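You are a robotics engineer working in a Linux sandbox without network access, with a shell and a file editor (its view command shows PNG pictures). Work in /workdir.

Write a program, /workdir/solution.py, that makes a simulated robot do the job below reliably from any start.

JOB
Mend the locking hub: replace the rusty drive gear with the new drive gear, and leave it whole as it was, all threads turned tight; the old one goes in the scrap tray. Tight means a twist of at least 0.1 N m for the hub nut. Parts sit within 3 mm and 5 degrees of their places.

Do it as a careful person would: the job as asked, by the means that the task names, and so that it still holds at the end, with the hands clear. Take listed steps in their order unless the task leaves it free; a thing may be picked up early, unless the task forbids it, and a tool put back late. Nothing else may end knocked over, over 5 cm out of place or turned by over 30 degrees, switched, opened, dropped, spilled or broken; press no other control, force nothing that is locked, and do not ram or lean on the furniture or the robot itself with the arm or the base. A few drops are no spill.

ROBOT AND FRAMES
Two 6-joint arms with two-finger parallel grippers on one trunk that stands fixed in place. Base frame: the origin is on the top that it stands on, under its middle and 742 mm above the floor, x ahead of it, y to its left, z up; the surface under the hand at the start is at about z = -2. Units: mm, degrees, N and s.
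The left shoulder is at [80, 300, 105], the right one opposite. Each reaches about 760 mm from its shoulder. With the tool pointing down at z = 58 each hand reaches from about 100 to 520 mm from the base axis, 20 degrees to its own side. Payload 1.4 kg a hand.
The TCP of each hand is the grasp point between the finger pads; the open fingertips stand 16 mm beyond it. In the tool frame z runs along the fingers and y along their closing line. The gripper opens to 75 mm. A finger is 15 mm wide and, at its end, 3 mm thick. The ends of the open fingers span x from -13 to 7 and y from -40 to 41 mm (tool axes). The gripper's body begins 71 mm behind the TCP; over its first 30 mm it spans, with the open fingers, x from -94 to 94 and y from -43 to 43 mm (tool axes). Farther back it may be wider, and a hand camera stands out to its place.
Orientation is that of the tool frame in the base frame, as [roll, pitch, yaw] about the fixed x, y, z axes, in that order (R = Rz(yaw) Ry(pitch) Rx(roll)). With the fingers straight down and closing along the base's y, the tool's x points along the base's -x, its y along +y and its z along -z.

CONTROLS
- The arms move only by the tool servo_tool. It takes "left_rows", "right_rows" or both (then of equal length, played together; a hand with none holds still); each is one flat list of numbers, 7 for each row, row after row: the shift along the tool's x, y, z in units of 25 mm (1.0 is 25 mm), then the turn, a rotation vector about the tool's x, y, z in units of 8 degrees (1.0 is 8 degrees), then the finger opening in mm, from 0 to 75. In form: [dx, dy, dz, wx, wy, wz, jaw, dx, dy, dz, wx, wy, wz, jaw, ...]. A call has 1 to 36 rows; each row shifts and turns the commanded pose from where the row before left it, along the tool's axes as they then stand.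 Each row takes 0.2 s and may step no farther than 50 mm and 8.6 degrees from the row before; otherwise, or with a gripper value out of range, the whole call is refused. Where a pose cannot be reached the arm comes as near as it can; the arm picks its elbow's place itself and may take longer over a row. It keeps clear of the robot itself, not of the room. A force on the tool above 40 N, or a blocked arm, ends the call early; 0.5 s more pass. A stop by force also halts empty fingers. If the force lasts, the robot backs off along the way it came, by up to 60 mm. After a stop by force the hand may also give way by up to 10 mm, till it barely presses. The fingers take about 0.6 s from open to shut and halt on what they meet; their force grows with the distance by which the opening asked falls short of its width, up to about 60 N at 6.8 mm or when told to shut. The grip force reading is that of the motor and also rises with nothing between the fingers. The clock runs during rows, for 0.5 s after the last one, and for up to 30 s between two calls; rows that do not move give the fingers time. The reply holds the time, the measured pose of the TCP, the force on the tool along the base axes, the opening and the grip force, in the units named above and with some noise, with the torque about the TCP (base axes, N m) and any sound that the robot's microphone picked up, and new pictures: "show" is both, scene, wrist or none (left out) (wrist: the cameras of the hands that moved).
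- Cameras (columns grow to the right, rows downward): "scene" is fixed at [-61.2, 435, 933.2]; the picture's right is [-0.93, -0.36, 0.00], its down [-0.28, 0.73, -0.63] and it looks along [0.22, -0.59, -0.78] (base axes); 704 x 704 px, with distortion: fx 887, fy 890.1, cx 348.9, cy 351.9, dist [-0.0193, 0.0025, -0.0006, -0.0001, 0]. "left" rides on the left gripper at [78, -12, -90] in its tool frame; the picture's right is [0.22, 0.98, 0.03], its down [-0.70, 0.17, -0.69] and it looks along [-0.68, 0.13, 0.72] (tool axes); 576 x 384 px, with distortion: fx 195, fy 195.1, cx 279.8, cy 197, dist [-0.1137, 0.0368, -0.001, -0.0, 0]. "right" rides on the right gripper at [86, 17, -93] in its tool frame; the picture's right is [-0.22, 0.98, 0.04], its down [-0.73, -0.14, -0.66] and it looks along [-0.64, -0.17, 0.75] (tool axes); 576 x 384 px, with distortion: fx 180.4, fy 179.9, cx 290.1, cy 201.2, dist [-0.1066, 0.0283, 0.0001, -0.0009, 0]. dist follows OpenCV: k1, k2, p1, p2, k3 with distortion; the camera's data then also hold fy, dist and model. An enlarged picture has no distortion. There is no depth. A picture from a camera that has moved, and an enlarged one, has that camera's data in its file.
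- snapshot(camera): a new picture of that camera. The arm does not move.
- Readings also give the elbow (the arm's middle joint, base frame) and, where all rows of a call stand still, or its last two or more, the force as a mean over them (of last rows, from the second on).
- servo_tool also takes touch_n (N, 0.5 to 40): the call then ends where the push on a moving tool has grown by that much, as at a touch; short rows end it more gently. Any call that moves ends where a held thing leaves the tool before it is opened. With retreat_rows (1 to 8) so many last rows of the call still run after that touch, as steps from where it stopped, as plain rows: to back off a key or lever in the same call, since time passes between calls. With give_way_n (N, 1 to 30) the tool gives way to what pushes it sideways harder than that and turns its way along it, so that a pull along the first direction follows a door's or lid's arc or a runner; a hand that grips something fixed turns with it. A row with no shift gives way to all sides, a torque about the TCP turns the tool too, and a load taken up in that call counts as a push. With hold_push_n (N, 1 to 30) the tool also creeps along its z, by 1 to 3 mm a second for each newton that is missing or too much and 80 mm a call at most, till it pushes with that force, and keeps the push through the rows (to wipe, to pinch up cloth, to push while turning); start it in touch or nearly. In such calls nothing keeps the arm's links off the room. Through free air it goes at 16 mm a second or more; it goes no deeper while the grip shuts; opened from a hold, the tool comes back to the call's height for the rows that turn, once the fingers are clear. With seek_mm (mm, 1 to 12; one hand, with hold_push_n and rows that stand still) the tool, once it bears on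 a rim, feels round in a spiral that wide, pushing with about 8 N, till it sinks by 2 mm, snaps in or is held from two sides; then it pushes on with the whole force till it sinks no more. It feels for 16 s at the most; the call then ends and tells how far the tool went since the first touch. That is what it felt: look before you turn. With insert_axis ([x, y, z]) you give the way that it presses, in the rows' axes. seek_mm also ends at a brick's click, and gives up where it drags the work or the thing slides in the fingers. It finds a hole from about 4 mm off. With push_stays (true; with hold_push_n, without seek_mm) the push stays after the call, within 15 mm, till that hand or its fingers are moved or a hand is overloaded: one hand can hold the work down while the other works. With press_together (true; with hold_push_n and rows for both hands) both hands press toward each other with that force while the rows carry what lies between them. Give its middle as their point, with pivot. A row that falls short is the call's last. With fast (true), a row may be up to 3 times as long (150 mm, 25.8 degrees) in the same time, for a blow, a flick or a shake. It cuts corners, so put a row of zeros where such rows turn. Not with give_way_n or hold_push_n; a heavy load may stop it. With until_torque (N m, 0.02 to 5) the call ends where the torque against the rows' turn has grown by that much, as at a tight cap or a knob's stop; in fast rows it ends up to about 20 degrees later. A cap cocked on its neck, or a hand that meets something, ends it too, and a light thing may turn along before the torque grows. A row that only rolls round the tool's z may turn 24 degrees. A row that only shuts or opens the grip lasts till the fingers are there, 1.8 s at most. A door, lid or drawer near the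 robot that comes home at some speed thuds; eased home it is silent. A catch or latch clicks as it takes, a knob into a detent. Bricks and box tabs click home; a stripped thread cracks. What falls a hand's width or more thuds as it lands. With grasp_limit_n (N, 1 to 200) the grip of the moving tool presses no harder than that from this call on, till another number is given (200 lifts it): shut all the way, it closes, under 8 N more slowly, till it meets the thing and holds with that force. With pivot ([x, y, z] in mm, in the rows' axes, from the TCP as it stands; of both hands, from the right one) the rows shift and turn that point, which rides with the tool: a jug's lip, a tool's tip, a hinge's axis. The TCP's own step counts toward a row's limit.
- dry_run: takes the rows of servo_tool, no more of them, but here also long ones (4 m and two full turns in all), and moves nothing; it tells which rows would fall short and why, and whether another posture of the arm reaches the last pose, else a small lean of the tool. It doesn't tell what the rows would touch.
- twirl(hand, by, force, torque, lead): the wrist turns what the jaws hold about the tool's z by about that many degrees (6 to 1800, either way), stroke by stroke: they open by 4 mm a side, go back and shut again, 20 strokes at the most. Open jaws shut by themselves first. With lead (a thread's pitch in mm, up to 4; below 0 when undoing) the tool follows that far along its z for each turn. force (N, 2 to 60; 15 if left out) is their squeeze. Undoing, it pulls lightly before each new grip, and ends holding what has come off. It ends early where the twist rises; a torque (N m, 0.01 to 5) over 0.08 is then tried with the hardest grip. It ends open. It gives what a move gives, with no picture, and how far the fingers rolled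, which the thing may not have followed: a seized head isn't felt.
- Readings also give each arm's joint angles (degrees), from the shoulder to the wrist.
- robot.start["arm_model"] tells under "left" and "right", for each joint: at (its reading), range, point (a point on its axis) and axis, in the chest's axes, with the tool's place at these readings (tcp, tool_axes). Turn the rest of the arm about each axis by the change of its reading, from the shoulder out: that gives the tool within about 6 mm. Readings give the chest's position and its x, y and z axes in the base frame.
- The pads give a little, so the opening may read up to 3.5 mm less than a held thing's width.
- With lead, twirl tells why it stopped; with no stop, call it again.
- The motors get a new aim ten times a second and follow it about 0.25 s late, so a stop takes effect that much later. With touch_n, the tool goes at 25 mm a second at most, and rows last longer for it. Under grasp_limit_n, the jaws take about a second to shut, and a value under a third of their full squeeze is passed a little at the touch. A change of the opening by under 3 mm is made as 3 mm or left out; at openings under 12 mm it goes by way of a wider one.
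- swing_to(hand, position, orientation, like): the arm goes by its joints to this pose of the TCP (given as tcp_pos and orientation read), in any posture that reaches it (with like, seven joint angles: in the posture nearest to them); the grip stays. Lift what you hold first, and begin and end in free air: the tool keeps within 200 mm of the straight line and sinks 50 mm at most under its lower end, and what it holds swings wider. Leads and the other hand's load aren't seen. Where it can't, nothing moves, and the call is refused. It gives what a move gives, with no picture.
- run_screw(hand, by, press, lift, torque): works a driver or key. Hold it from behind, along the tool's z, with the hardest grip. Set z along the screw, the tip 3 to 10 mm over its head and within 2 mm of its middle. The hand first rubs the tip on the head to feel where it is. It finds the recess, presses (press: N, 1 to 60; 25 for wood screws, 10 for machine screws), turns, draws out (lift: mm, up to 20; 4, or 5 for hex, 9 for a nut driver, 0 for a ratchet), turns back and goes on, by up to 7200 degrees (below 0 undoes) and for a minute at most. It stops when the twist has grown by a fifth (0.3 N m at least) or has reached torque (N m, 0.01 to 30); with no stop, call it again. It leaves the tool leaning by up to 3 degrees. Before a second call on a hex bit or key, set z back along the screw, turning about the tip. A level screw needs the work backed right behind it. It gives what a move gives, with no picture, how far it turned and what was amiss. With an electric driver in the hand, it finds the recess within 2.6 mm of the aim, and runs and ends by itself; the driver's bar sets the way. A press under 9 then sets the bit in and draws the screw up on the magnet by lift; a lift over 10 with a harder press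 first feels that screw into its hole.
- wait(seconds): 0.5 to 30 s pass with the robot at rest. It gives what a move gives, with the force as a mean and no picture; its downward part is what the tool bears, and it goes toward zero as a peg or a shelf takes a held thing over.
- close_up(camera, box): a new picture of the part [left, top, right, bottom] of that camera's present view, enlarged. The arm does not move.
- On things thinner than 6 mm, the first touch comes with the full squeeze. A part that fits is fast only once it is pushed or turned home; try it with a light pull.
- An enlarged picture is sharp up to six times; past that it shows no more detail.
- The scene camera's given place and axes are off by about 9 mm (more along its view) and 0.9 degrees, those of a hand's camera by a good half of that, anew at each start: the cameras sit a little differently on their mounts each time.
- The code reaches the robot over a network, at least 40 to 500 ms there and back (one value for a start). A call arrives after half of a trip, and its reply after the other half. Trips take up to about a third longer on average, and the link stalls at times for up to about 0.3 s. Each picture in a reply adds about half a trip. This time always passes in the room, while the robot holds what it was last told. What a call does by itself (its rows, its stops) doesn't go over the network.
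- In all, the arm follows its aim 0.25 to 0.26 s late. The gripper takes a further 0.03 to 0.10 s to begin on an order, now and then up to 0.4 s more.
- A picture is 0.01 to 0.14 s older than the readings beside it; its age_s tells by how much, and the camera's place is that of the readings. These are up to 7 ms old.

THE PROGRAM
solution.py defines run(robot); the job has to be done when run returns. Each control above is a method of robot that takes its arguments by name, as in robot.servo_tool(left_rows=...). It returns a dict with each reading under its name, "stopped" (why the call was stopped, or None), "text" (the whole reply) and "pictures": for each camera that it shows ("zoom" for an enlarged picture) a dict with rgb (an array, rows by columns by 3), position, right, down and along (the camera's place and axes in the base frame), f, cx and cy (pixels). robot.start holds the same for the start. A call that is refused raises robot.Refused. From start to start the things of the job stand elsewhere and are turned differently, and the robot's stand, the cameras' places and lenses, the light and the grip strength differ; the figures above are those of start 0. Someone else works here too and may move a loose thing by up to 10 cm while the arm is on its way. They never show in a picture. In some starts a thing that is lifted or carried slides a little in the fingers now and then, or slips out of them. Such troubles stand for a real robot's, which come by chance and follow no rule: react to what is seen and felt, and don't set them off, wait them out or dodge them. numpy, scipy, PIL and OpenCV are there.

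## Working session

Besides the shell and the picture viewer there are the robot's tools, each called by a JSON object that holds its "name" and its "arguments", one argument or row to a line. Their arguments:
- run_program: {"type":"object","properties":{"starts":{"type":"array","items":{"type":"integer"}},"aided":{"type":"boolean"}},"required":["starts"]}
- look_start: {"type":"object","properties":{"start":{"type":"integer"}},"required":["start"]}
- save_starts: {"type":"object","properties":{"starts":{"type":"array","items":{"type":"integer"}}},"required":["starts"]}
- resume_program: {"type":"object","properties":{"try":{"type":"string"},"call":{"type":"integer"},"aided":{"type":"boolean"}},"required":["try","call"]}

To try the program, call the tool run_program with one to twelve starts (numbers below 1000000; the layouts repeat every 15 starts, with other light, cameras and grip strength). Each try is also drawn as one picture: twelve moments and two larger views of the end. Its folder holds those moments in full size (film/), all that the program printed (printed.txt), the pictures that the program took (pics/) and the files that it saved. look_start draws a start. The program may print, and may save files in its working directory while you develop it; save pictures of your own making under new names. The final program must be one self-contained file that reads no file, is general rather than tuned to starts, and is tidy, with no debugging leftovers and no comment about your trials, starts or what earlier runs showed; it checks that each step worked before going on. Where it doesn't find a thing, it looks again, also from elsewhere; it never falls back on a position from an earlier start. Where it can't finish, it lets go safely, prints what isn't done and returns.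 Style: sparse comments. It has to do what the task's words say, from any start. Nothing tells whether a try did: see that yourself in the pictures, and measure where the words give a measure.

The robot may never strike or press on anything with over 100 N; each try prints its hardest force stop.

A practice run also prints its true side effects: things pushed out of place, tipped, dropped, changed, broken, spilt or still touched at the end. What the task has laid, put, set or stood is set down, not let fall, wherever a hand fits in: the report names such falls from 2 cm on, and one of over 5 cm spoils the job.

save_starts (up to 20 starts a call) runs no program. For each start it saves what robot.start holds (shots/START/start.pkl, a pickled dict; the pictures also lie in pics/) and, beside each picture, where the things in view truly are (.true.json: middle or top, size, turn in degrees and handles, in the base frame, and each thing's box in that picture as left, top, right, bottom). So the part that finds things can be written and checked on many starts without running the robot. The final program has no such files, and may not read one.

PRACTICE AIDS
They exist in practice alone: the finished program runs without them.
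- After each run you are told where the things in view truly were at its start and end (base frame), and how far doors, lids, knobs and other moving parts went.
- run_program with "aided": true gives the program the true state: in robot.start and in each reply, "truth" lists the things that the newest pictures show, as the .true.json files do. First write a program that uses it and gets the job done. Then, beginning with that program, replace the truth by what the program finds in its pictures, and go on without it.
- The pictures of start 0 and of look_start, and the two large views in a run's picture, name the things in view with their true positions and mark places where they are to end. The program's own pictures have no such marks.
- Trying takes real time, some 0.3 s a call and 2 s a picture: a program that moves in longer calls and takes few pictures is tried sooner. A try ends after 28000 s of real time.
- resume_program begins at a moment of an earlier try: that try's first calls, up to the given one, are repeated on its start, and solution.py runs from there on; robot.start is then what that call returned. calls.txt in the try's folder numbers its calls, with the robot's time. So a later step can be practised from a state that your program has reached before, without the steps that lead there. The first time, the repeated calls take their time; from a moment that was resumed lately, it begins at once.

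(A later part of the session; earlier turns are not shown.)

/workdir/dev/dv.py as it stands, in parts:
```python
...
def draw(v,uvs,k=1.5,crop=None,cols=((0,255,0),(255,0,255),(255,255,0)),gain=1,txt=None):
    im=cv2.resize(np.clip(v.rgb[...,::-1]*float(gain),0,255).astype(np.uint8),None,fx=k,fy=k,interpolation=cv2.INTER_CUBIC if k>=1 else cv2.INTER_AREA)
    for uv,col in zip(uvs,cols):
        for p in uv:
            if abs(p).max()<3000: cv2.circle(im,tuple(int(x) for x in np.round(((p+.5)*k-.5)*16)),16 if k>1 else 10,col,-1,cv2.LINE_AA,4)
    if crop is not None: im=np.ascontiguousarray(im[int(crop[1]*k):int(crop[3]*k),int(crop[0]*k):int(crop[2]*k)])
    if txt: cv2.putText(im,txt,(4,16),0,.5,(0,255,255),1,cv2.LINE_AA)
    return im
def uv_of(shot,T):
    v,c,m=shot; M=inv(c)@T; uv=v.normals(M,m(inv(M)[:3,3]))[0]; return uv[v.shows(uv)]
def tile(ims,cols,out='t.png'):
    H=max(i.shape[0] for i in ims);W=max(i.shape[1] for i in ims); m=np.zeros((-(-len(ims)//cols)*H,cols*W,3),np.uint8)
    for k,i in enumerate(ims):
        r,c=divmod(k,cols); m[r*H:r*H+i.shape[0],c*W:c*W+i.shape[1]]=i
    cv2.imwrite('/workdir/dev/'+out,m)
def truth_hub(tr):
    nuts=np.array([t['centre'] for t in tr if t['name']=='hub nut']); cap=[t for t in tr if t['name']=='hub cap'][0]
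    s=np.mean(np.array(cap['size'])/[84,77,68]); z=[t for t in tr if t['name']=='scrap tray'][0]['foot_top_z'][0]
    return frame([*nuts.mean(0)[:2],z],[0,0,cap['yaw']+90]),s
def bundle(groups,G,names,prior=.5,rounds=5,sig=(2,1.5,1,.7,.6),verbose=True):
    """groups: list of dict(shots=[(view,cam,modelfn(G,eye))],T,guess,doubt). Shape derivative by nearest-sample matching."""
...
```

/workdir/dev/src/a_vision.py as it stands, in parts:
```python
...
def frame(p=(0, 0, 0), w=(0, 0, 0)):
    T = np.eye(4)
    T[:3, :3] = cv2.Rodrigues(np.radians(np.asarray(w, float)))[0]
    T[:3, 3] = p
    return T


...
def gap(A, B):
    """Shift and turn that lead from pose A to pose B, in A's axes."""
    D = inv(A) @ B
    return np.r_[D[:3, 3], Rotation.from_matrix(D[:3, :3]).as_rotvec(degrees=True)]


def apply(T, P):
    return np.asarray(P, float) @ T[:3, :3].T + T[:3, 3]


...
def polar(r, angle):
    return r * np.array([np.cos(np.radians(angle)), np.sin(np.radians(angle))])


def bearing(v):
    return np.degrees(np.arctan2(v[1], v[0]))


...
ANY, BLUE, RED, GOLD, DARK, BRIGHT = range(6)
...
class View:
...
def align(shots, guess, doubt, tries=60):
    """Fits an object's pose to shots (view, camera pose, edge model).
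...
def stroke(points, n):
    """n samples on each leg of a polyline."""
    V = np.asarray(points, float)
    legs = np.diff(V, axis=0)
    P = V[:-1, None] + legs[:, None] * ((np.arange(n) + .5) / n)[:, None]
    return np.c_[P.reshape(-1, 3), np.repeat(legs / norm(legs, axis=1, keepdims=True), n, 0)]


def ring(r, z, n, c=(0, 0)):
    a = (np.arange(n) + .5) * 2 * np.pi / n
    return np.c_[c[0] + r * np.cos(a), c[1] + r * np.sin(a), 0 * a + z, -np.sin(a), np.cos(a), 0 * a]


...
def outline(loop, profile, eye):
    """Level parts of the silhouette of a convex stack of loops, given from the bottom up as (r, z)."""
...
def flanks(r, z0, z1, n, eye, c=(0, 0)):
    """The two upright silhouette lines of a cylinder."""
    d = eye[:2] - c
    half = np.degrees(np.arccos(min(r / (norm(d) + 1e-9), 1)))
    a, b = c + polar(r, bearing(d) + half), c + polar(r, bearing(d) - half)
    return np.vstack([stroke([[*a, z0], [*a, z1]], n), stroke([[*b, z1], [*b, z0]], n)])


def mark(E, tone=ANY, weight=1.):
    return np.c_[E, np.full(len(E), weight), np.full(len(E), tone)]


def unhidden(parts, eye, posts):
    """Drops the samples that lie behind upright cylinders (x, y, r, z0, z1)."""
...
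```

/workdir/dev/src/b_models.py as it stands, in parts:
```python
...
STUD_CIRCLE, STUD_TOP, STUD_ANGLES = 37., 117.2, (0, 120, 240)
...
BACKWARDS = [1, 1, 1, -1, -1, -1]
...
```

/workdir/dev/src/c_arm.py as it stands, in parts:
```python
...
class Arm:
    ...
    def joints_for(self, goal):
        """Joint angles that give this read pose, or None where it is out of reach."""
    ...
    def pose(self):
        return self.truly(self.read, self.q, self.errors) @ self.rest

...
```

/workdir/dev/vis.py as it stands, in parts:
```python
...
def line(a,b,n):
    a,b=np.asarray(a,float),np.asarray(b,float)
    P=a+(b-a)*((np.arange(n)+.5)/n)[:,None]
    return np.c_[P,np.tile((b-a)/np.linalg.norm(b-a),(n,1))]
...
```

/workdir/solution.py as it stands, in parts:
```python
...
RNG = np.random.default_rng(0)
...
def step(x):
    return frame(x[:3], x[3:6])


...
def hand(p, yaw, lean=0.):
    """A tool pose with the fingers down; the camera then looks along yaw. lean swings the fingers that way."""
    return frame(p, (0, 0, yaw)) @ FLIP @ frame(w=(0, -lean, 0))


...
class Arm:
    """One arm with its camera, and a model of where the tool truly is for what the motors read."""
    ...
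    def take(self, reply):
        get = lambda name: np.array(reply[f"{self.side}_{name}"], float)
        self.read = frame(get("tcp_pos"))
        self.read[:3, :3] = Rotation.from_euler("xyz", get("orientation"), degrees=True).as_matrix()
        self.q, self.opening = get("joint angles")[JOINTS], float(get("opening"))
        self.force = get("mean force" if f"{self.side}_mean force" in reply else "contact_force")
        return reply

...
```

View /workdir/dev/t.png

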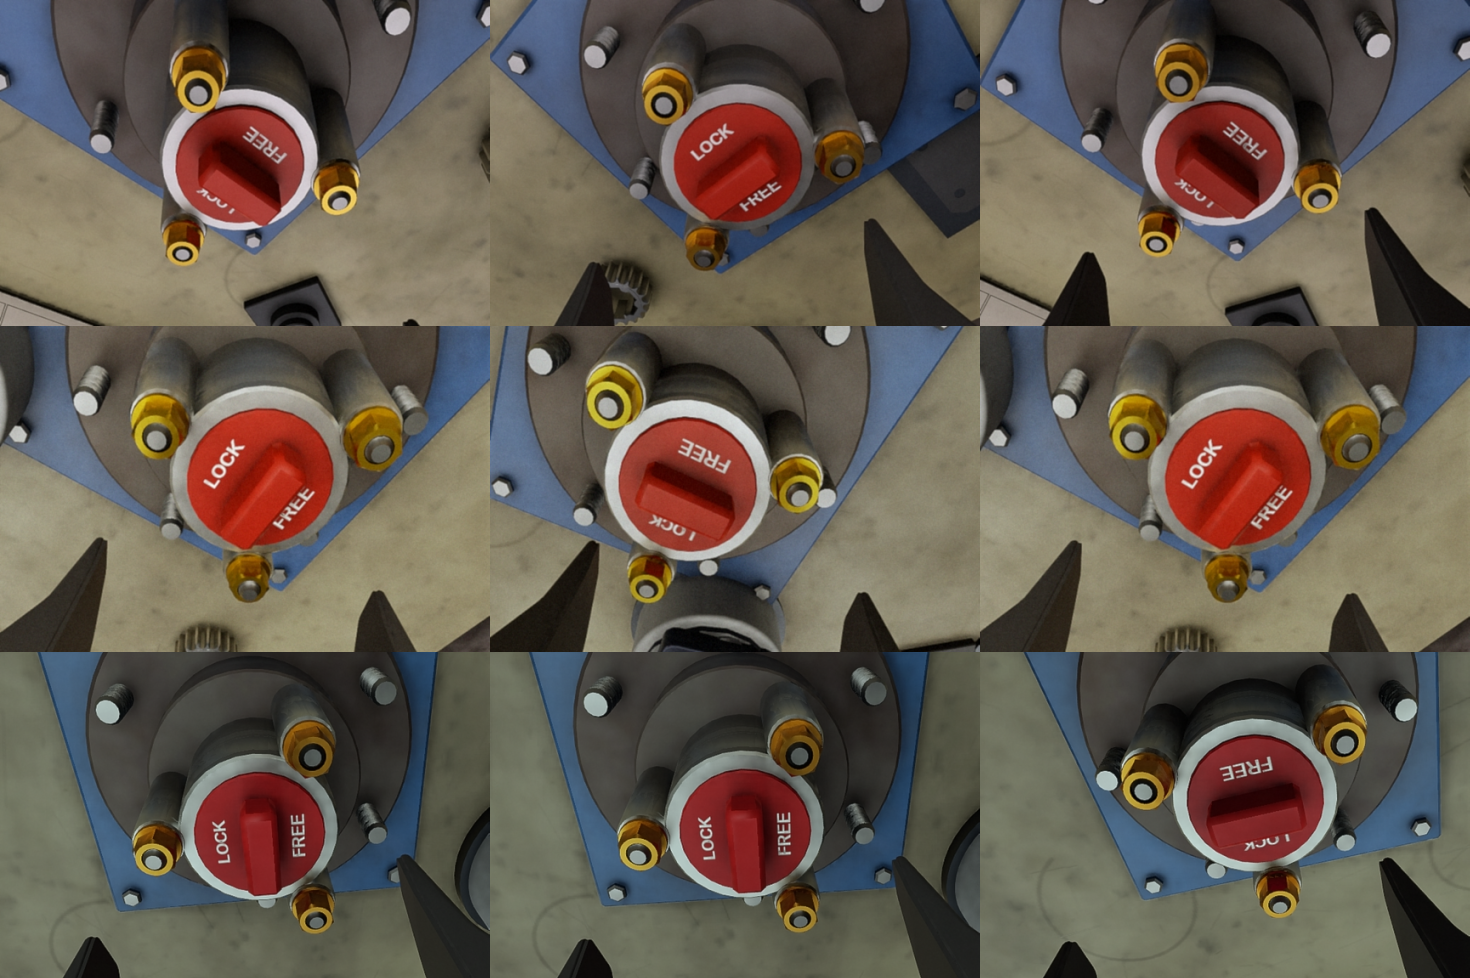

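```bash
cd /workdir/dev && cat > fitcap.py <<'E'
from dv import *
H2=pickle.load(open('hub2.pkl','rb'))
G=dict(dr=24,dz=104.2,rr=30,rz=100,bx=5.5,by=16,bz=120,ch=1.6,tr=10,tz=103,br=30,bz0=54)
def oblong(a,b,z,n): return stroke([[a,-b,z],[a,b,z],[-a,b,z],[-a,-b,z],[a,-b,z]],n)
def cap(g,eye):
    parts=[mark(outline(lambda r,z:ring(r,z,50),[(g['dr'],g['dz']-2),(g['dr'],g['dz'])],eye),RED),
           mark(ring(g['rr'],g['rz'],50),ANY,.7),
           mark(outline(lambda r,z:oblong(g['bx']+r,g['by']+r,z,8),[(0,104),(0,g['bz']),(-1.5,g['bz']+1.5)],eye),ANY,1),
           mark(outline(lambda r,z:ring(r,z,50),[(g['br'],g['bz0']),(g['br'],1000)],eye)[:25],ANY,.5)]
    parts+=[mark(flanks(g['tr'],60,100,10,eye,polar(37,a))) for a in STUD_ANGLES]
    parts+=[mark(ring(g['tr'],g['tz'],20,polar(37,a)),ANY,.5) for a in STUD_ANGLES]
    posts=[(0,0,29,56,99)]+[(0,y,4.5,105,119) for y in(-10,-5,0,5,10)]+[(*polar(37,a),8.8,55,114) for a in STUD_ANGLES]
    return unhidden(parts,eye,posts)
groups=[];k=0
for st in (0,1,4,8,14,18):
    d=pickle.load(open(f'../runs/005_start{st}/data.pkl','rb')); P={p['tag']:p for p in d['pics']}
    shots=[]
    for i in range(10):
        shots.append((View(P['top'+str(i)]['pic']),inv(H2[k][4]),cap)); k+=1
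    f=align([(v,c,lambda e:cap(G,e)) for v,c,_ in shots],np.eye(4),[1,1,.01,.01,.01,1])
    groups.append(dict(shots=shots,T=f.pose,guess=np.eye(4),doubt=[1,1,.01,.01,.01,1])); print(gap(np.eye(4),f.pose),f.share)
print(bundle(groups,G,[k for k in G if k!='ch'],prior=1,rounds=8,sig=(3,3,2,2,1,.7)))
tile([draw(g['shots'][i][0],[uv_of((*g['shots'][i][:2],lambda e:cap(G,e)),g['T'])],1.6,(100,60,476,384)) for g in groups[:4:3] for i in (0,3,7)],3)
E
python3 fitcap.py
```

```text
[ 0.22  0.16  0.   -0.   -0.    0.02] 0.42394669001350194
[-0.15  0.18  0.01 -0.   -0.    0.07] 0.4266428798378588
[ 0.12  0.22  0.01 -0.   -0.   -0.06] 0.41800209573899544
[ 0.22  0.14  0.   -0.   -0.    0.06] 0.47273440990371124
[ 0.07  0.27  0.01 -0.   -0.   -0.08] 0.41975621461505536
[ 0.15  0.21  0.01 -0.    0.   -0.04] 0.3985513337499325
round 0 share 0.647 max step 1.49
round 1 share 0.687 max step 0.54
round 2 share 0.709 max step 0.49
round 3 share 0.711 max step 0.13
round 4 share 0.711 max step 0.16
round 5 share 0.71 max step 0.09
round 6 share 0.711 max step 0.0
round 7 share 0.711 max step 0.0
{'dr': 23.81, 'dz': 104.77, 'rr': 29.67, 'rz': 101.67, 'bx': 5.9, 'by': 15.95, 'bz': 119.21, 'tr': 9.76, 'tz': 104.83, 'br': 29.9, 'bz0': 54.87}
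[0.   0.01 0.01 0.02 0.02 0.02 0.03 0.01 0.04 0.03 0.16]
```

View /workdir/dev/t.png

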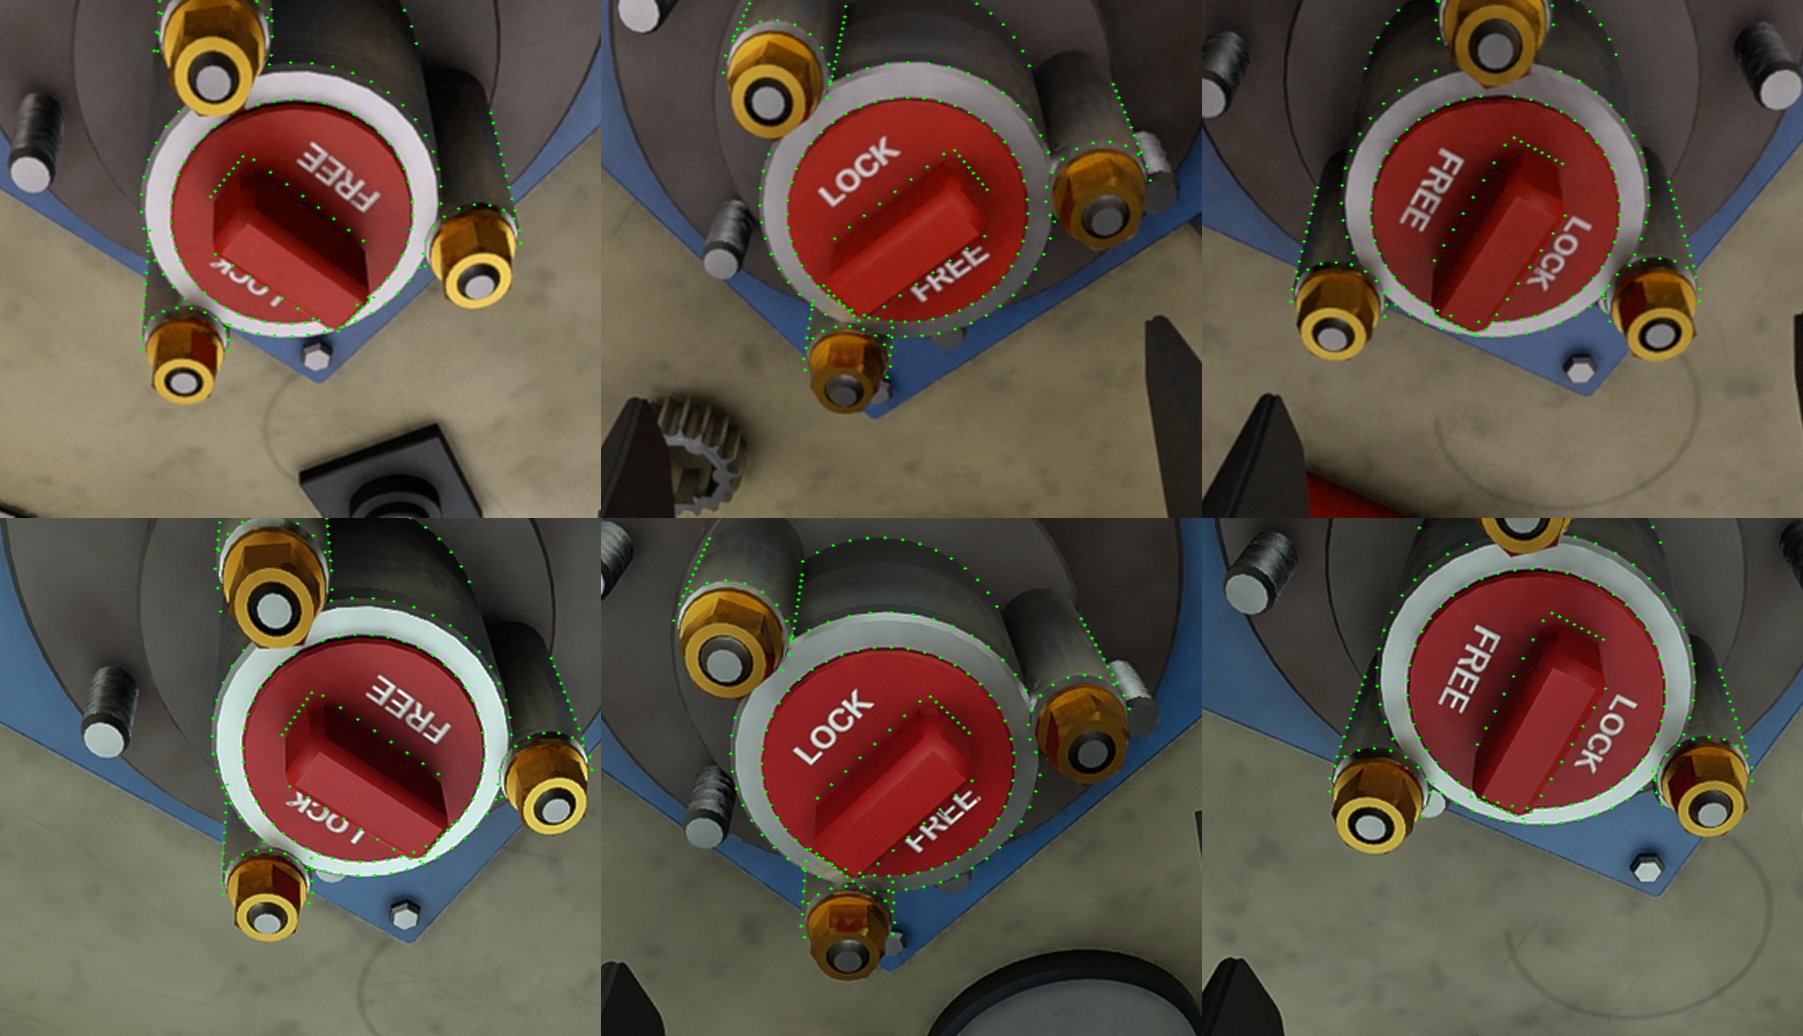

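```bash
cd /workdir/dev && cat > fitnut.py <<'E'
from dv import *
H2=pickle.load(open('hub2.pkl','rb'))
G=dict(tr=6.6,br=4.3,af=7,fr=8.75,f0=0,f1=1.2,h0=2.2,h1=10)
def nut(g,eye):
    parts=[mark(ring(g['tr'],11,30),ANY),mark(ring(g['br'],11,24)*BACKWARDS,GOLD)]
    low=[mark(outline(lambda r,z:ring(r,z,30),[(g['fr'],g['f0']),(g['fr'],g['f1'])],eye),GOLD)]
    for a in range(30,390,60):
        c=polar(g['af']/np.cos(np.pi/6),a)
        if max(polar(1,a+30)@(eye[:2]-c),polar(1,a-30)@(eye[:2]-c))>0: parts.append(mark(stroke([[*c,g['h0']],[*c,g['h1']]],6)))
    parts.append(unhidden(low,eye,[(0,0,7.8,2,11)]))
    return np.vstack(parts)
if __name__=='__main__':
  groups=[];k=0
  for st in (0,1,4,8,14,18):
    d=pickle.load(open(f'../runs/005_start{st}/data.pkl','rb')); P={p['tag']:p for p in d['pics']}
    shots=[]
    for i in range(10):
        shots.append((View(P['top'+str(i)]['pic']),inv(H2[k][4]),nut)); k+=1
    H,s=truth_hub(d['start']['truth'])
    print(sorted([(round(bearing(apply(inv(H),t['centre']))%360),round((t['yaw']-bearing(H[:2,0])+30)%60)) for t in d['start']['truth'] if t['name']=='hub nut']))
    for a in STUD_ANGLES:
        fs=[align([(v,c,lambda e:nut(G,e)) for v,c,_ in shots],frame([*polar(37,a),105.5],(0,0,ph)),[.3,.3,1.5,.01,.01,12]) for ph in (0,20,40)]
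        f=max(fs,key=lambda f:f.share); print(st,a,[(round(bearing(f.pose[:2,0])%60),round(f.share,2)) for f in fs],f.pose[2,3])
        groups.append(dict(shots=shots,T=f.pose,guess=f.pose,doubt=[1,1,1,.01,.01,3]))
  print(bundle(groups,G,[k for k in G if k[0]!='h'],prior=1,rounds=5,sig=(2,2,1,.7)))
  print(np.array([g['T'][2,3] for g in groups]))
  ims=[]
  for g in groups[:12:4]:
    for i in (0,2,3,5,7,9):
        uv=uv_of((*g['shots'][i][:2],lambda e:nut(G,e)),g['T']); c=uv.mean(0); ims.append(draw(g['shots'][i][0],[uv],2.5,np.clip(np.r_[c-50,c+50],0,999)))
  tile(ims,6)
E
python3 fitnut.py
```

```text
[(0, 54), (120, 18), (240, 46)]
0 0 [(51, np.float64(0.58)), (50, np.float64(0.57)), (50, np.float64(0.57))] 105.87169145095076
0 120 [(15, np.float64(0.6)), (15, np.float64(0.6)), (15, np.float64(0.6))] 104.38300044319502
0 240 [(12, np.float64(0.53)), (17, np.float64(0.54)), (42, np.float64(0.58))] 104.94090955344971
[(120, 0), (240, 51), (360, 0)]
1 0 [(57, np.float64(0.56)), (45, np.float64(0.52)), (56, np.float64(0.56))] 104.78743247419918
1 120 [(58, np.float64(0.5)), (58, np.float64(0.5)), (58, np.float64(0.5))] 102.86254833493854
1 240 [(52, np.float64(0.51)), (46, np.float64(0.51)), (52, np.float64(0.51))] 104.1808767793231
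[(119, 53), (239, 0), (360, 2)]
4 0 [(14, np.float64(0.52)), (15, np.float64(0.52)), (53, np.float64(0.53))] 105.7524624702914
4 120 [(55, np.float64(0.55)), (55, np.float64(0.55)), (45, np.float64(0.55))] 103.98010356515846
4 240 [(58, np.float64(0.5)), (4, np.float64(0.5)), (4, np.float64(0.5))] 103.27613135250019
[(0, 54), (120, 12), (239, 41)]
8 0 [(51, np.float64(0.62)), (51, np.float64(0.62)), (51, np.float64(0.62))] 104.4071021901054
8 120 [(9, np.float64(0.6)), (24, np.float64(0.59)), (24, np.float64(0.59))] 104.85814479907069
8 240 [(37, np.float64(0.6)), (37, np.float64(0.6)), (37, np.float64(0.6))] 105.60956428862089
[(119, 54), (239, 25), (360, 5)]
14 0 [(1, np.float64(0.59)), (1, np.float64(0.59)), (1, np.float64(0.59))] 104.47060493945443
14 120 [(47, np.float64(0.54)), (54, np.float64(0.55)), (47, np.float64(0.54))] 104.98320389223294
14 240 [(22, np.float64(0.54)), (22, np.float64(0.54)), (22, np.float64(0.54))] 105.25554063077499
[(120, 23), (240, 31), (360, 15)]
18 0 [(20, np.float64(0.54)), (20, np.float64(0.54)), (20, np.float64(0.54))] 105.27367924142207
18 120 [(24, np.float64(0.53)), (24, np.float64(0.53)), (24, np.float64(0.53))] 104.9704682168049
18 240 [(37, np.float64(0.51)), (37, np.float64(0.51)), (30, np.float64(0.51))] 104.07214957940538
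round 0 share 0.759 max step 0.42
round 1 share 0.823 max step 0.31
round 2 share 0.89 max step 0.13
round 3 share 0.892 max step 0.05
round 4 share 0.892 max step 0.01
{'tr': 6.32, 'br': 4.26, 'af': 6.48, 'fr': 8.62, 'f0': 0.55, 'f1': 0.83}
[0.   0.   0.   0.01 0.03 0.08]
[105.89 104.4  104.68 104.73 103.25 104.15 105.59 103.96 103.34 104.25 104.74 105.64 104.34 104.94 105.23 105.19 104.84 103.64]
```

View /workdir/dev/t.png

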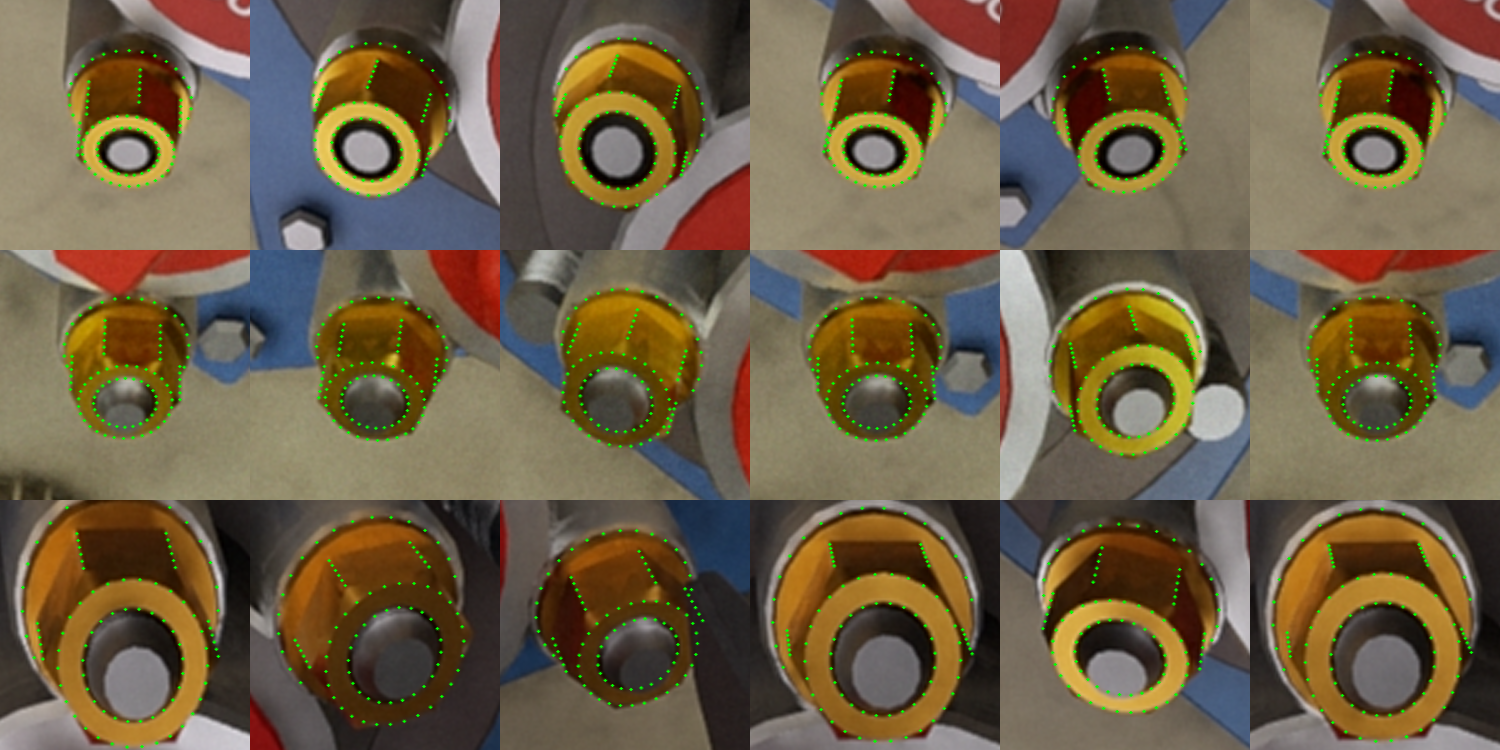

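```bash
cd /workdir/dev && cat > exp2.py <<'E'
def run(robot):
    arm=Arm(robot,'right'); cmd=arm.read.copy(); out=[]
    def go(T,still=0):
        nonlocal cmd
        d=gap(cmd,T); n=int(np.ceil(max(norm(d[:3])/25,norm(d[3:])/8,1e-6))); rows=[]
        for i in range(n): rows+=[*gap(step(d*i/n),step(d*(i+1)/n))/[25,25,25,8,8,8],30]
        rows+=[0,0,0,0,0,0,30]*still
        r=arm.take(robot.servo_tool(right_rows=[float(x) for x in rows])); cmd=T
        out.append((cmd,arm.read,arm.q,arm.force,r['text'],r['time_s']))
    g=hand([260,-290,140],0); go(g,2)
    for i in range(3): go(g)
    for ax in range(3):
        for sgn in (1,-1):
            for i in range(8):
                g=frame(np.eye(3)[ax]*sgn*1.)@g; go(g)
    g0=g
    for i in range(24):
        a=[2,6,20][i%3]; go(g0@frame(RNG.uniform(-a,a,3),(0,0,RNG.uniform(-a,a)*2)))
        if i%4==0: go(cmd)
    pickle.dump((robot.start,out),open('data.pkl','wb'))
E
cat src/*.py exp2.py > ../solution.py
```

```text
(no output)
```

{"name": "run_program", "arguments": {
  "starts": [0,3,5,9]
}}

```text
start 0: the program crashed; ended at 82 s after 82 calls; force stops 0; side effects: none; picture: runs/007_start0/film.png
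truly, at the start (base frame, mm): new drive gear middle [131.0, -8.0, 8.0], turned -134.0 degrees; hub cap middle [184.0, -167.0, 83.0], turned -95.0 degrees; hub nut middle [211.0, -169.0, 106.0], turned -41.0 degrees; hub nut middle [161.0, -134.0, 105.0], turned -137.0 degrees; hub nut middle [156.0, -195.0, 105.0], turned -49.0 degrees; scrap top [239.0, -418.0, 2.0], turned -100.0 degrees; brake cleaner can middle [576.0, 336.0, 91.0], turned -70.0 degrees; leaflet middle [492.0, -107.0, 128.0], turned -90.0 degrees; scrap tray middle [239.0, -418.0, 13.0], turned -100.0 degrees; washer rest middle [306.0, -22.0, 10.0], turned -119.0 degrees; oxygen sensor box middle [787.0, 283.0, 27.0], turned 107.0 degrees
truly, at the end (base frame, mm): new drive gear middle [131.0, -8.0, 8.0], turned -134.0 degrees; hub cap middle [184.0, -167.0, 83.0], turned -95.0 degrees; hub nut middle [211.0, -169.0, 106.0], turned -41.0 degrees; hub nut middle [161.0, -134.0, 105.0], turned -137.0 degrees; hub nut middle [156.0, -195.0, 105.0], turned -49.0 degrees; scrap top [239.0, -418.0, 2.0], turned -100.0 degrees; brake cleaner can middle [576.0, 336.0, 91.0], turned -70.0 degrees; scrap tray middle [239.0, -418.0, 13.0], turned -100.0 degrees; leaflet middle [492.0, -107.0, 128.0], turned -90.0 degrees; washer rest middle [306.0, -22.0, 10.0], turned -119.0 degrees; oxygen sensor box middle [787.0, 283.0, 27.0], turned 107.0 degrees
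Traceback (most recent call last):
  File "solution.py", line 480, in run
    pickle.dump((robot.start,out),open('data.pkl','wb'))
    ^^^^^^
NameError: name 'pickle' is not defined. Did you forget to import 'pickle'?

start 3: the program crashed; ended at 76 s after 82 calls; force stops 0; side effects: none; picture: runs/007_start3/film.png
truly, at the start (base frame, mm): new drive gear middle [-31.0, 105.0, 8.0], turned -101.0 degrees; hub cap middle [173.0, -36.0, 92.0], turned -80.0 degrees; hub nut middle [204.0, -31.0, 117.0], turned 115.0 degrees; hub nut middle [139.0, -7.0, 117.0], turned 3.0 degrees; hub nut middle [151.0, -75.0, 116.0], turned 11.0 degrees; scrap top [267.0, -374.0, 0.0], turned -35.0 degrees; scrap tray middle [267.0, -374.0, 10.0], turned -35.0 degrees; washer rest middle [237.0, 207.0, 10.0], turned -111.0 degrees; brake cleaner can middle [455.0, 524.0, 95.0], turned -26.0 degrees; brake cleaner can cap middle [455.0, 524.0, 188.0], turned -26.0 degrees; leaflet middle [471.0, 7.0, 127.0], turned -76.0 degrees; wheel studs box middle [656.0, -433.0, 21.0], turned -66.0 degrees
truly, at the end (base frame, mm): new drive gear middle [-31.0, 105.0, 8.0], turned -101.0 degrees; hub cap middle [173.0, -36.0, 92.0], turned -80.0 degrees; hub nut middle [204.0, -31.0, 117.0], turned 115.0 degrees; hub nut middle [139.0, -7.0, 117.0], turned 3.0 degrees; hub nut middle [151.0, -75.0, 116.0], turned 11.0 degrees; scrap top [267.0, -374.0, 0.0], turned -35.0 degrees; scrap tray middle [267.0, -374.0, 10.0], turned -35.0 degrees; washer rest middle [237.0, 207.0, 10.0], turned -111.0 degrees; brake cleaner can middle [455.0, 524.0, 95.0], turned -26.0 degrees; brake cleaner can cap middle [455.0, 524.0, 188.0], turned -26.0 degrees; leaflet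 middle [471.0, 7.0, 127.0], turned -76.0 degrees; wheel studs box middle [656.0, -433.0, 21.0], turned -66.0 degrees
Traceback (most recent call last):
  File "solution.py", line 480, in run
    pickle.dump((robot.start,out),open('data.pkl','wb'))
    ^^^^^^
NameError: name 'pickle' is not defined. Did you forget to import 'pickle'?

start 5: the program crashed; ended at 100 s after 82 calls; force stops 0; side effects: none; picture: runs/007_start5/film.png
truly, at the start (base frame, mm): new drive gear middle [146.0, 47.0, 0.0], turned -63.0 degrees; hub cap middle [183.0, -156.0, 76.0], turned -88.0 degrees; hub nut middle [211.0, -155.0, 98.0], turned -167.0 degrees; hub nut middle [156.0, -126.0, 99.0], turned 77.0 degrees; hub nut middle [158.0, -188.0, 97.0], turned -88.0 degrees; scrap top [288.0, -534.0, -6.0], turned -51.0 degrees; brake cleaner can middle [563.0, 375.0, 96.0], turned -51.0 degrees; brake cleaner can cap middle [563.0, 375.0, 195.0], turned -51.0 degrees; leaflet middle [478.0, -140.0, 130.0], turned -91.0 degrees; scrap tray middle [288.0, -534.0, 5.0], turned -51.0 degrees; washer rest middle [280.0, 38.0, 2.0], turned -117.0 degrees; oxygen sensor box middle [742.0, 426.0, 19.0], turned 100.0 degrees
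truly, at the end (base frame, mm): new drive gear middle [146.0, 47.0, 0.0], turned -63.0 degrees; hub cap middle [183.0, -156.0, 76.0], turned -88.0 degrees; hub nut middle [211.0, -155.0, 98.0], turned -167.0 degrees; hub nut middle [156.0, -126.0, 99.0], turned 77.0 degrees; hub nut middle [158.0, -188.0, 97.0], turned -88.0 degrees; scrap top [288.0, -534.0, -6.0], turned -51.0 degrees; brake cleaner can middle [563.0, 375.0, 96.0], turned -51.0 degrees; brake cleaner can cap middle [563.0, 375.0, 195.0], turned -51.0 degrees; leaflet middle [478.0, -140.0, 130.0], turned -91.0 degrees; scrap tray middle [288.0, -534.0, 5.0], turned -51.0 degrees; washer rest middle [280.0, 38.0, 2.0], turned -117.0 degrees
Traceback (most recent call last):
  File "solution.py", line 480, in run
    pickle.dump((robot.start,out),open('data.pkl','wb'))
    ^^^^^^
NameError: name 'pickle' is not defined. Did you forget to import 'pickle'?

start 9: the program crashed; ended at 83 s after 82 calls; force stops 0; side effects: none; picture: runs/007_start9/film.png
truly, at the start (base frame, mm): new drive gear middle [133.0, -9.0, 2.0], turned -100.0 degrees; hub cap middle [190.0, -121.0, 76.0], turned -87.0 degrees; hub nut middle [216.0, -120.0, 98.0], turned -147.0 degrees; hub nut middle [163.0, -93.0, 96.0], turned -87.0 degrees; hub nut middle [166.0, -153.0, 97.0], turned -124.0 degrees; scrap top [274.0, -542.0, -3.0], turned -124.0 degrees; leaflet middle [480.0, -166.0, 123.0], turned -78.0 degrees; brake cleaner can middle [564.0, 396.0, 98.0], turned -29.0 degrees; brake cleaner can cap middle [564.0, 396.0, 198.0], turned -29.0 degrees; washer rest middle [279.0, 115.0, 4.0], turned -109.0 degrees; scrap tray middle [274.0, -542.0, 7.0], turned -124.0 degrees; wheel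 studs box middle [613.0, -656.0, 16.0], turned -100.0 degrees
truly, at the end (base frame, mm): new drive gear middle [133.0, -9.0, 2.0], turned -100.0 degrees; hub cap middle [190.0, -121.0, 76.0], turned -87.0 degrees; hub nut middle [216.0, -120.0, 98.0], turned -147.0 degrees; hub nut middle [163.0, -93.0, 96.0], turned -87.0 degrees; hub nut middle [166.0, -153.0, 97.0], turned -124.0 degrees; scrap top [274.0, -542.0, -3.0], turned -124.0 degrees; brake cleaner can middle [564.0, 396.0, 98.0], turned -29.0 degrees; brake cleaner can cap middle [564.0, 396.0, 198.0], turned -29.0 degrees; leaflet middle [480.0, -166.0, 123.0], turned -78.0 degrees; washer rest middle [279.0, 115.0, 4.0], turned -109.0 degrees; scrap tray middle [274.0, -542.0, 7.0], turned -124.0 degrees
Traceback (most recent call last):
  File "solution.py", line 480, in run
    pickle.dump((robot.start,out),open('data.pkl','wb'))
    ^^^^^^
NameError: name 'pickle' is not defined. Did you forget to import 'pickle'?
```

```bash
cd /workdir/dev && cat src/*.py devlog.py exp2.py > ../solution.py; head -5 ../runs/007_start0/calls.txt | cut -c1-200
```

```text
1 2.2 s servo_tool
2 3.1 s servo_tool
3 4.0 s servo_tool
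4 4.9 s servo_tool
5 5.8 s servo_tool
```

{"name": "run_program", "arguments": {
  "starts": [0,3,5],
  "aided": true
}}

```text
start 0: the program ran to its end; ended at 83 s after 82 calls; force stops 0; side effects: none; picture: runs/008_start0/film.png
truly, at the start (base frame, mm): new drive gear middle [131.0, -8.0, 8.0], turned -134.0 degrees; hub cap middle [184.0, -167.0, 83.0], turned -95.0 degrees; hub nut middle [211.0, -169.0, 106.0], turned -41.0 degrees; hub nut middle [161.0, -134.0, 105.0], turned -137.0 degrees; hub nut middle [156.0, -195.0, 105.0], turned -49.0 degrees; scrap top [239.0, -418.0, 2.0], turned -100.0 degrees; brake cleaner can middle [576.0, 336.0, 91.0], turned -70.0 degrees; leaflet middle [492.0, -107.0, 128.0], turned -90.0 degrees; scrap tray middle [239.0, -418.0, 13.0], turned -100.0 degrees; washer rest middle [306.0, -22.0, 10.0], turned -119.0 degrees; oxygen sensor box middle [787.0, 283.0, 27.0], turned 107.0 degrees
truly, at the end (base frame, mm): new drive gear middle [131.0, -8.0, 8.0], turned -134.0 degrees; hub cap middle [184.0, -167.0, 83.0], turned -95.0 degrees; hub nut middle [211.0, -169.0, 106.0], turned -41.0 degrees; hub nut middle [161.0, -134.0, 105.0], turned -137.0 degrees; hub nut middle [156.0, -195.0, 105.0], turned -49.0 degrees; scrap top [239.0, -418.0, 2.0], turned -100.0 degrees; brake cleaner can middle [576.0, 336.0, 91.0], turned -70.0 degrees; scrap tray middle [239.0, -418.0, 13.0], turned -100.0 degrees; leaflet middle [492.0, -107.0, 128.0], turned -90.0 degrees; washer rest middle [306.0, -22.0, 10.0], turned -119.0 degrees; oxygen sensor box middle [787.0, 283.0, 27.0], turned 107.0 degrees

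start 3: the program ran to its end; ended at 76 s after 82 calls; force stops 0; side effects: none; picture: runs/008_start3/film.png
truly, at the start (base frame, mm): new drive gear middle [-31.0, 105.0, 8.0], turned -101.0 degrees; hub cap middle [173.0, -36.0, 92.0], turned -80.0 degrees; hub nut middle [204.0, -31.0, 117.0], turned 115.0 degrees; hub nut middle [139.0, -7.0, 117.0], turned 3.0 degrees; hub nut middle [151.0, -75.0, 116.0], turned 11.0 degrees; scrap top [267.0, -374.0, 0.0], turned -35.0 degrees; scrap tray middle [267.0, -374.0, 10.0], turned -35.0 degrees; washer rest middle [237.0, 207.0, 10.0], turned -111.0 degrees; brake cleaner can middle [455.0, 524.0, 95.0], turned -26.0 degrees; brake cleaner can cap middle [455.0, 524.0, 188.0], turned -26.0 degrees; leaflet middle [471.0, 7.0, 127.0], turned -76.0 degrees; wheel studs box middle [656.0, -433.0, 21.0], turned -66.0 degrees
truly, at the end (base frame, mm): new drive gear middle [-31.0, 105.0, 8.0], turned -101.0 degrees; hub cap middle [173.0, -36.0, 92.0], turned -80.0 degrees; hub nut middle [204.0, -31.0, 117.0], turned 115.0 degrees; hub nut middle [139.0, -7.0, 117.0], turned 3.0 degrees; hub nut middle [151.0, -75.0, 116.0], turned 11.0 degrees; scrap top [267.0, -374.0, 0.0], turned -35.0 degrees; scrap tray middle [267.0, -374.0, 10.0], turned -35.0 degrees; washer rest middle [237.0, 207.0, 10.0], turned -111.0 degrees; brake cleaner can middle [455.0, 524.0, 95.0], turned -26.0 degrees; brake cleaner can cap middle [455.0, 524.0, 188.0], turned -26.0 degrees; leaflet middle [471.0, 7.0, 127.0], turned -76.0 degrees; wheel studs box middle [656.0, -433.0, 21.0], turned -66.0 degrees

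start 5: the program ran to its end; ended at 101 s after 82 calls; force stops 0; side effects: none; picture: runs/008_start5/film.png
truly, at the start (base frame, mm): new drive gear middle [146.0, 47.0, 0.0], turned -63.0 degrees; hub cap middle [183.0, -156.0, 76.0], turned -88.0 degrees; hub nut middle [211.0, -155.0, 98.0], turned -167.0 degrees; hub nut middle [156.0, -126.0, 99.0], turned 77.0 degrees; hub nut middle [158.0, -188.0, 97.0], turned -88.0 degrees; scrap top [288.0, -534.0, -6.0], turned -51.0 degrees; brake cleaner can middle [563.0, 375.0, 96.0], turned -51.0 degrees; brake cleaner can cap middle [563.0, 375.0, 195.0], turned -51.0 degrees; leaflet middle [478.0, -140.0, 130.0], turned -91.0 degrees; scrap tray middle [288.0, -534.0, 5.0], turned -51.0 degrees; washer rest middle [280.0, 38.0, 2.0], turned -117.0 degrees; oxygen sensor box middle [742.0, 426.0, 19.0], turned 100.0 degrees
truly, at the end (base frame, mm): new drive gear middle [146.0, 47.0, 0.0], turned -63.0 degrees; hub cap middle [183.0, -156.0, 76.0], turned -88.0 degrees; hub nut middle [211.0, -155.0, 98.0], turned -167.0 degrees; hub nut middle [156.0, -126.0, 99.0], turned 77.0 degrees; hub nut middle [158.0, -188.0, 97.0], turned -88.0 degrees; scrap top [288.0, -534.0, -6.0], turned -51.0 degrees; brake cleaner can middle [563.0, 375.0, 96.0], turned -51.0 degrees; brake cleaner can cap middle [563.0, 375.0, 195.0], turned -51.0 degrees; leaflet middle [478.0, -140.0, 130.0], turned -91.0 degrees; scrap tray middle [288.0, -534.0, 5.0], turned -51.0 degrees; washer rest middle [280.0, 38.0, 2.0], turned -117.0 degrees
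```

```bash
cd /workdir/dev && cat > t6.py <<'E'
from dv import *
import matplotlib
E
python3 t6.py 2>&1 | tail -1; cat > t6.py <<'E'
from dv import *
class R: pass
ims=[]
for st in (0,3,5):
    r=R(); r.start,out=pickle.load(open(f'../runs/008_start{st}/data.pkl','rb')); arm=Arm(r,'right')
    qc=np.array([arm.joints_for(o[0]) for o in out]); qr=np.array([arm.joints_for(o[1]) for o in out])
    print(st,np.abs(qr-np.array([o[2] for o in out])).max(0), np.abs([o[3] for o in out]).max(0))
    for j in range(6):
        im=np.full((170,560,3),255,np.uint8); cv2.line(im,(0,85),(560,85),(200,200,200))
        for k in (-1,1): cv2.line(im,(0,85+k*35),(560,85+k*35),(230,230,230))
        e=qc[:,j]-qr[:,j]; d=np.r_[0,np.diff(qc[:,j])]
        for i in range(len(e)):
            cv2.line(im,(5+i*6+2,85),(5+i*6+2,int(85-70*np.clip(d[i],-1.1,1.1))),(255,200,150),2)
        cv2.polylines(im,[np.c_[5+np.arange(len(e))*6,85-70*e].astype(np.int32)],False,(0,0,255),1,cv2.LINE_AA)
        cv2.putText(im,f's{st} J{j+1}',(4,14),0,.5,(0,0,0)); ims.append(im)
tile([ims[s*6+j] for j in range(6) for s in range(3)],3)
E
python3 t6.py
```

```text
ModuleNotFoundError: No module named 'matplotlib'
0 [0.16 0.13 0.12 0.11 0.09 0.16] [2.3 1.4 2. ]
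3 [0.11 0.12 0.15 0.15 0.1  0.14] [2.6 1.1 1.7]
5 [0.08 0.14 0.18 0.14 0.05 0.11] [2.3 1.6 1.8]
```

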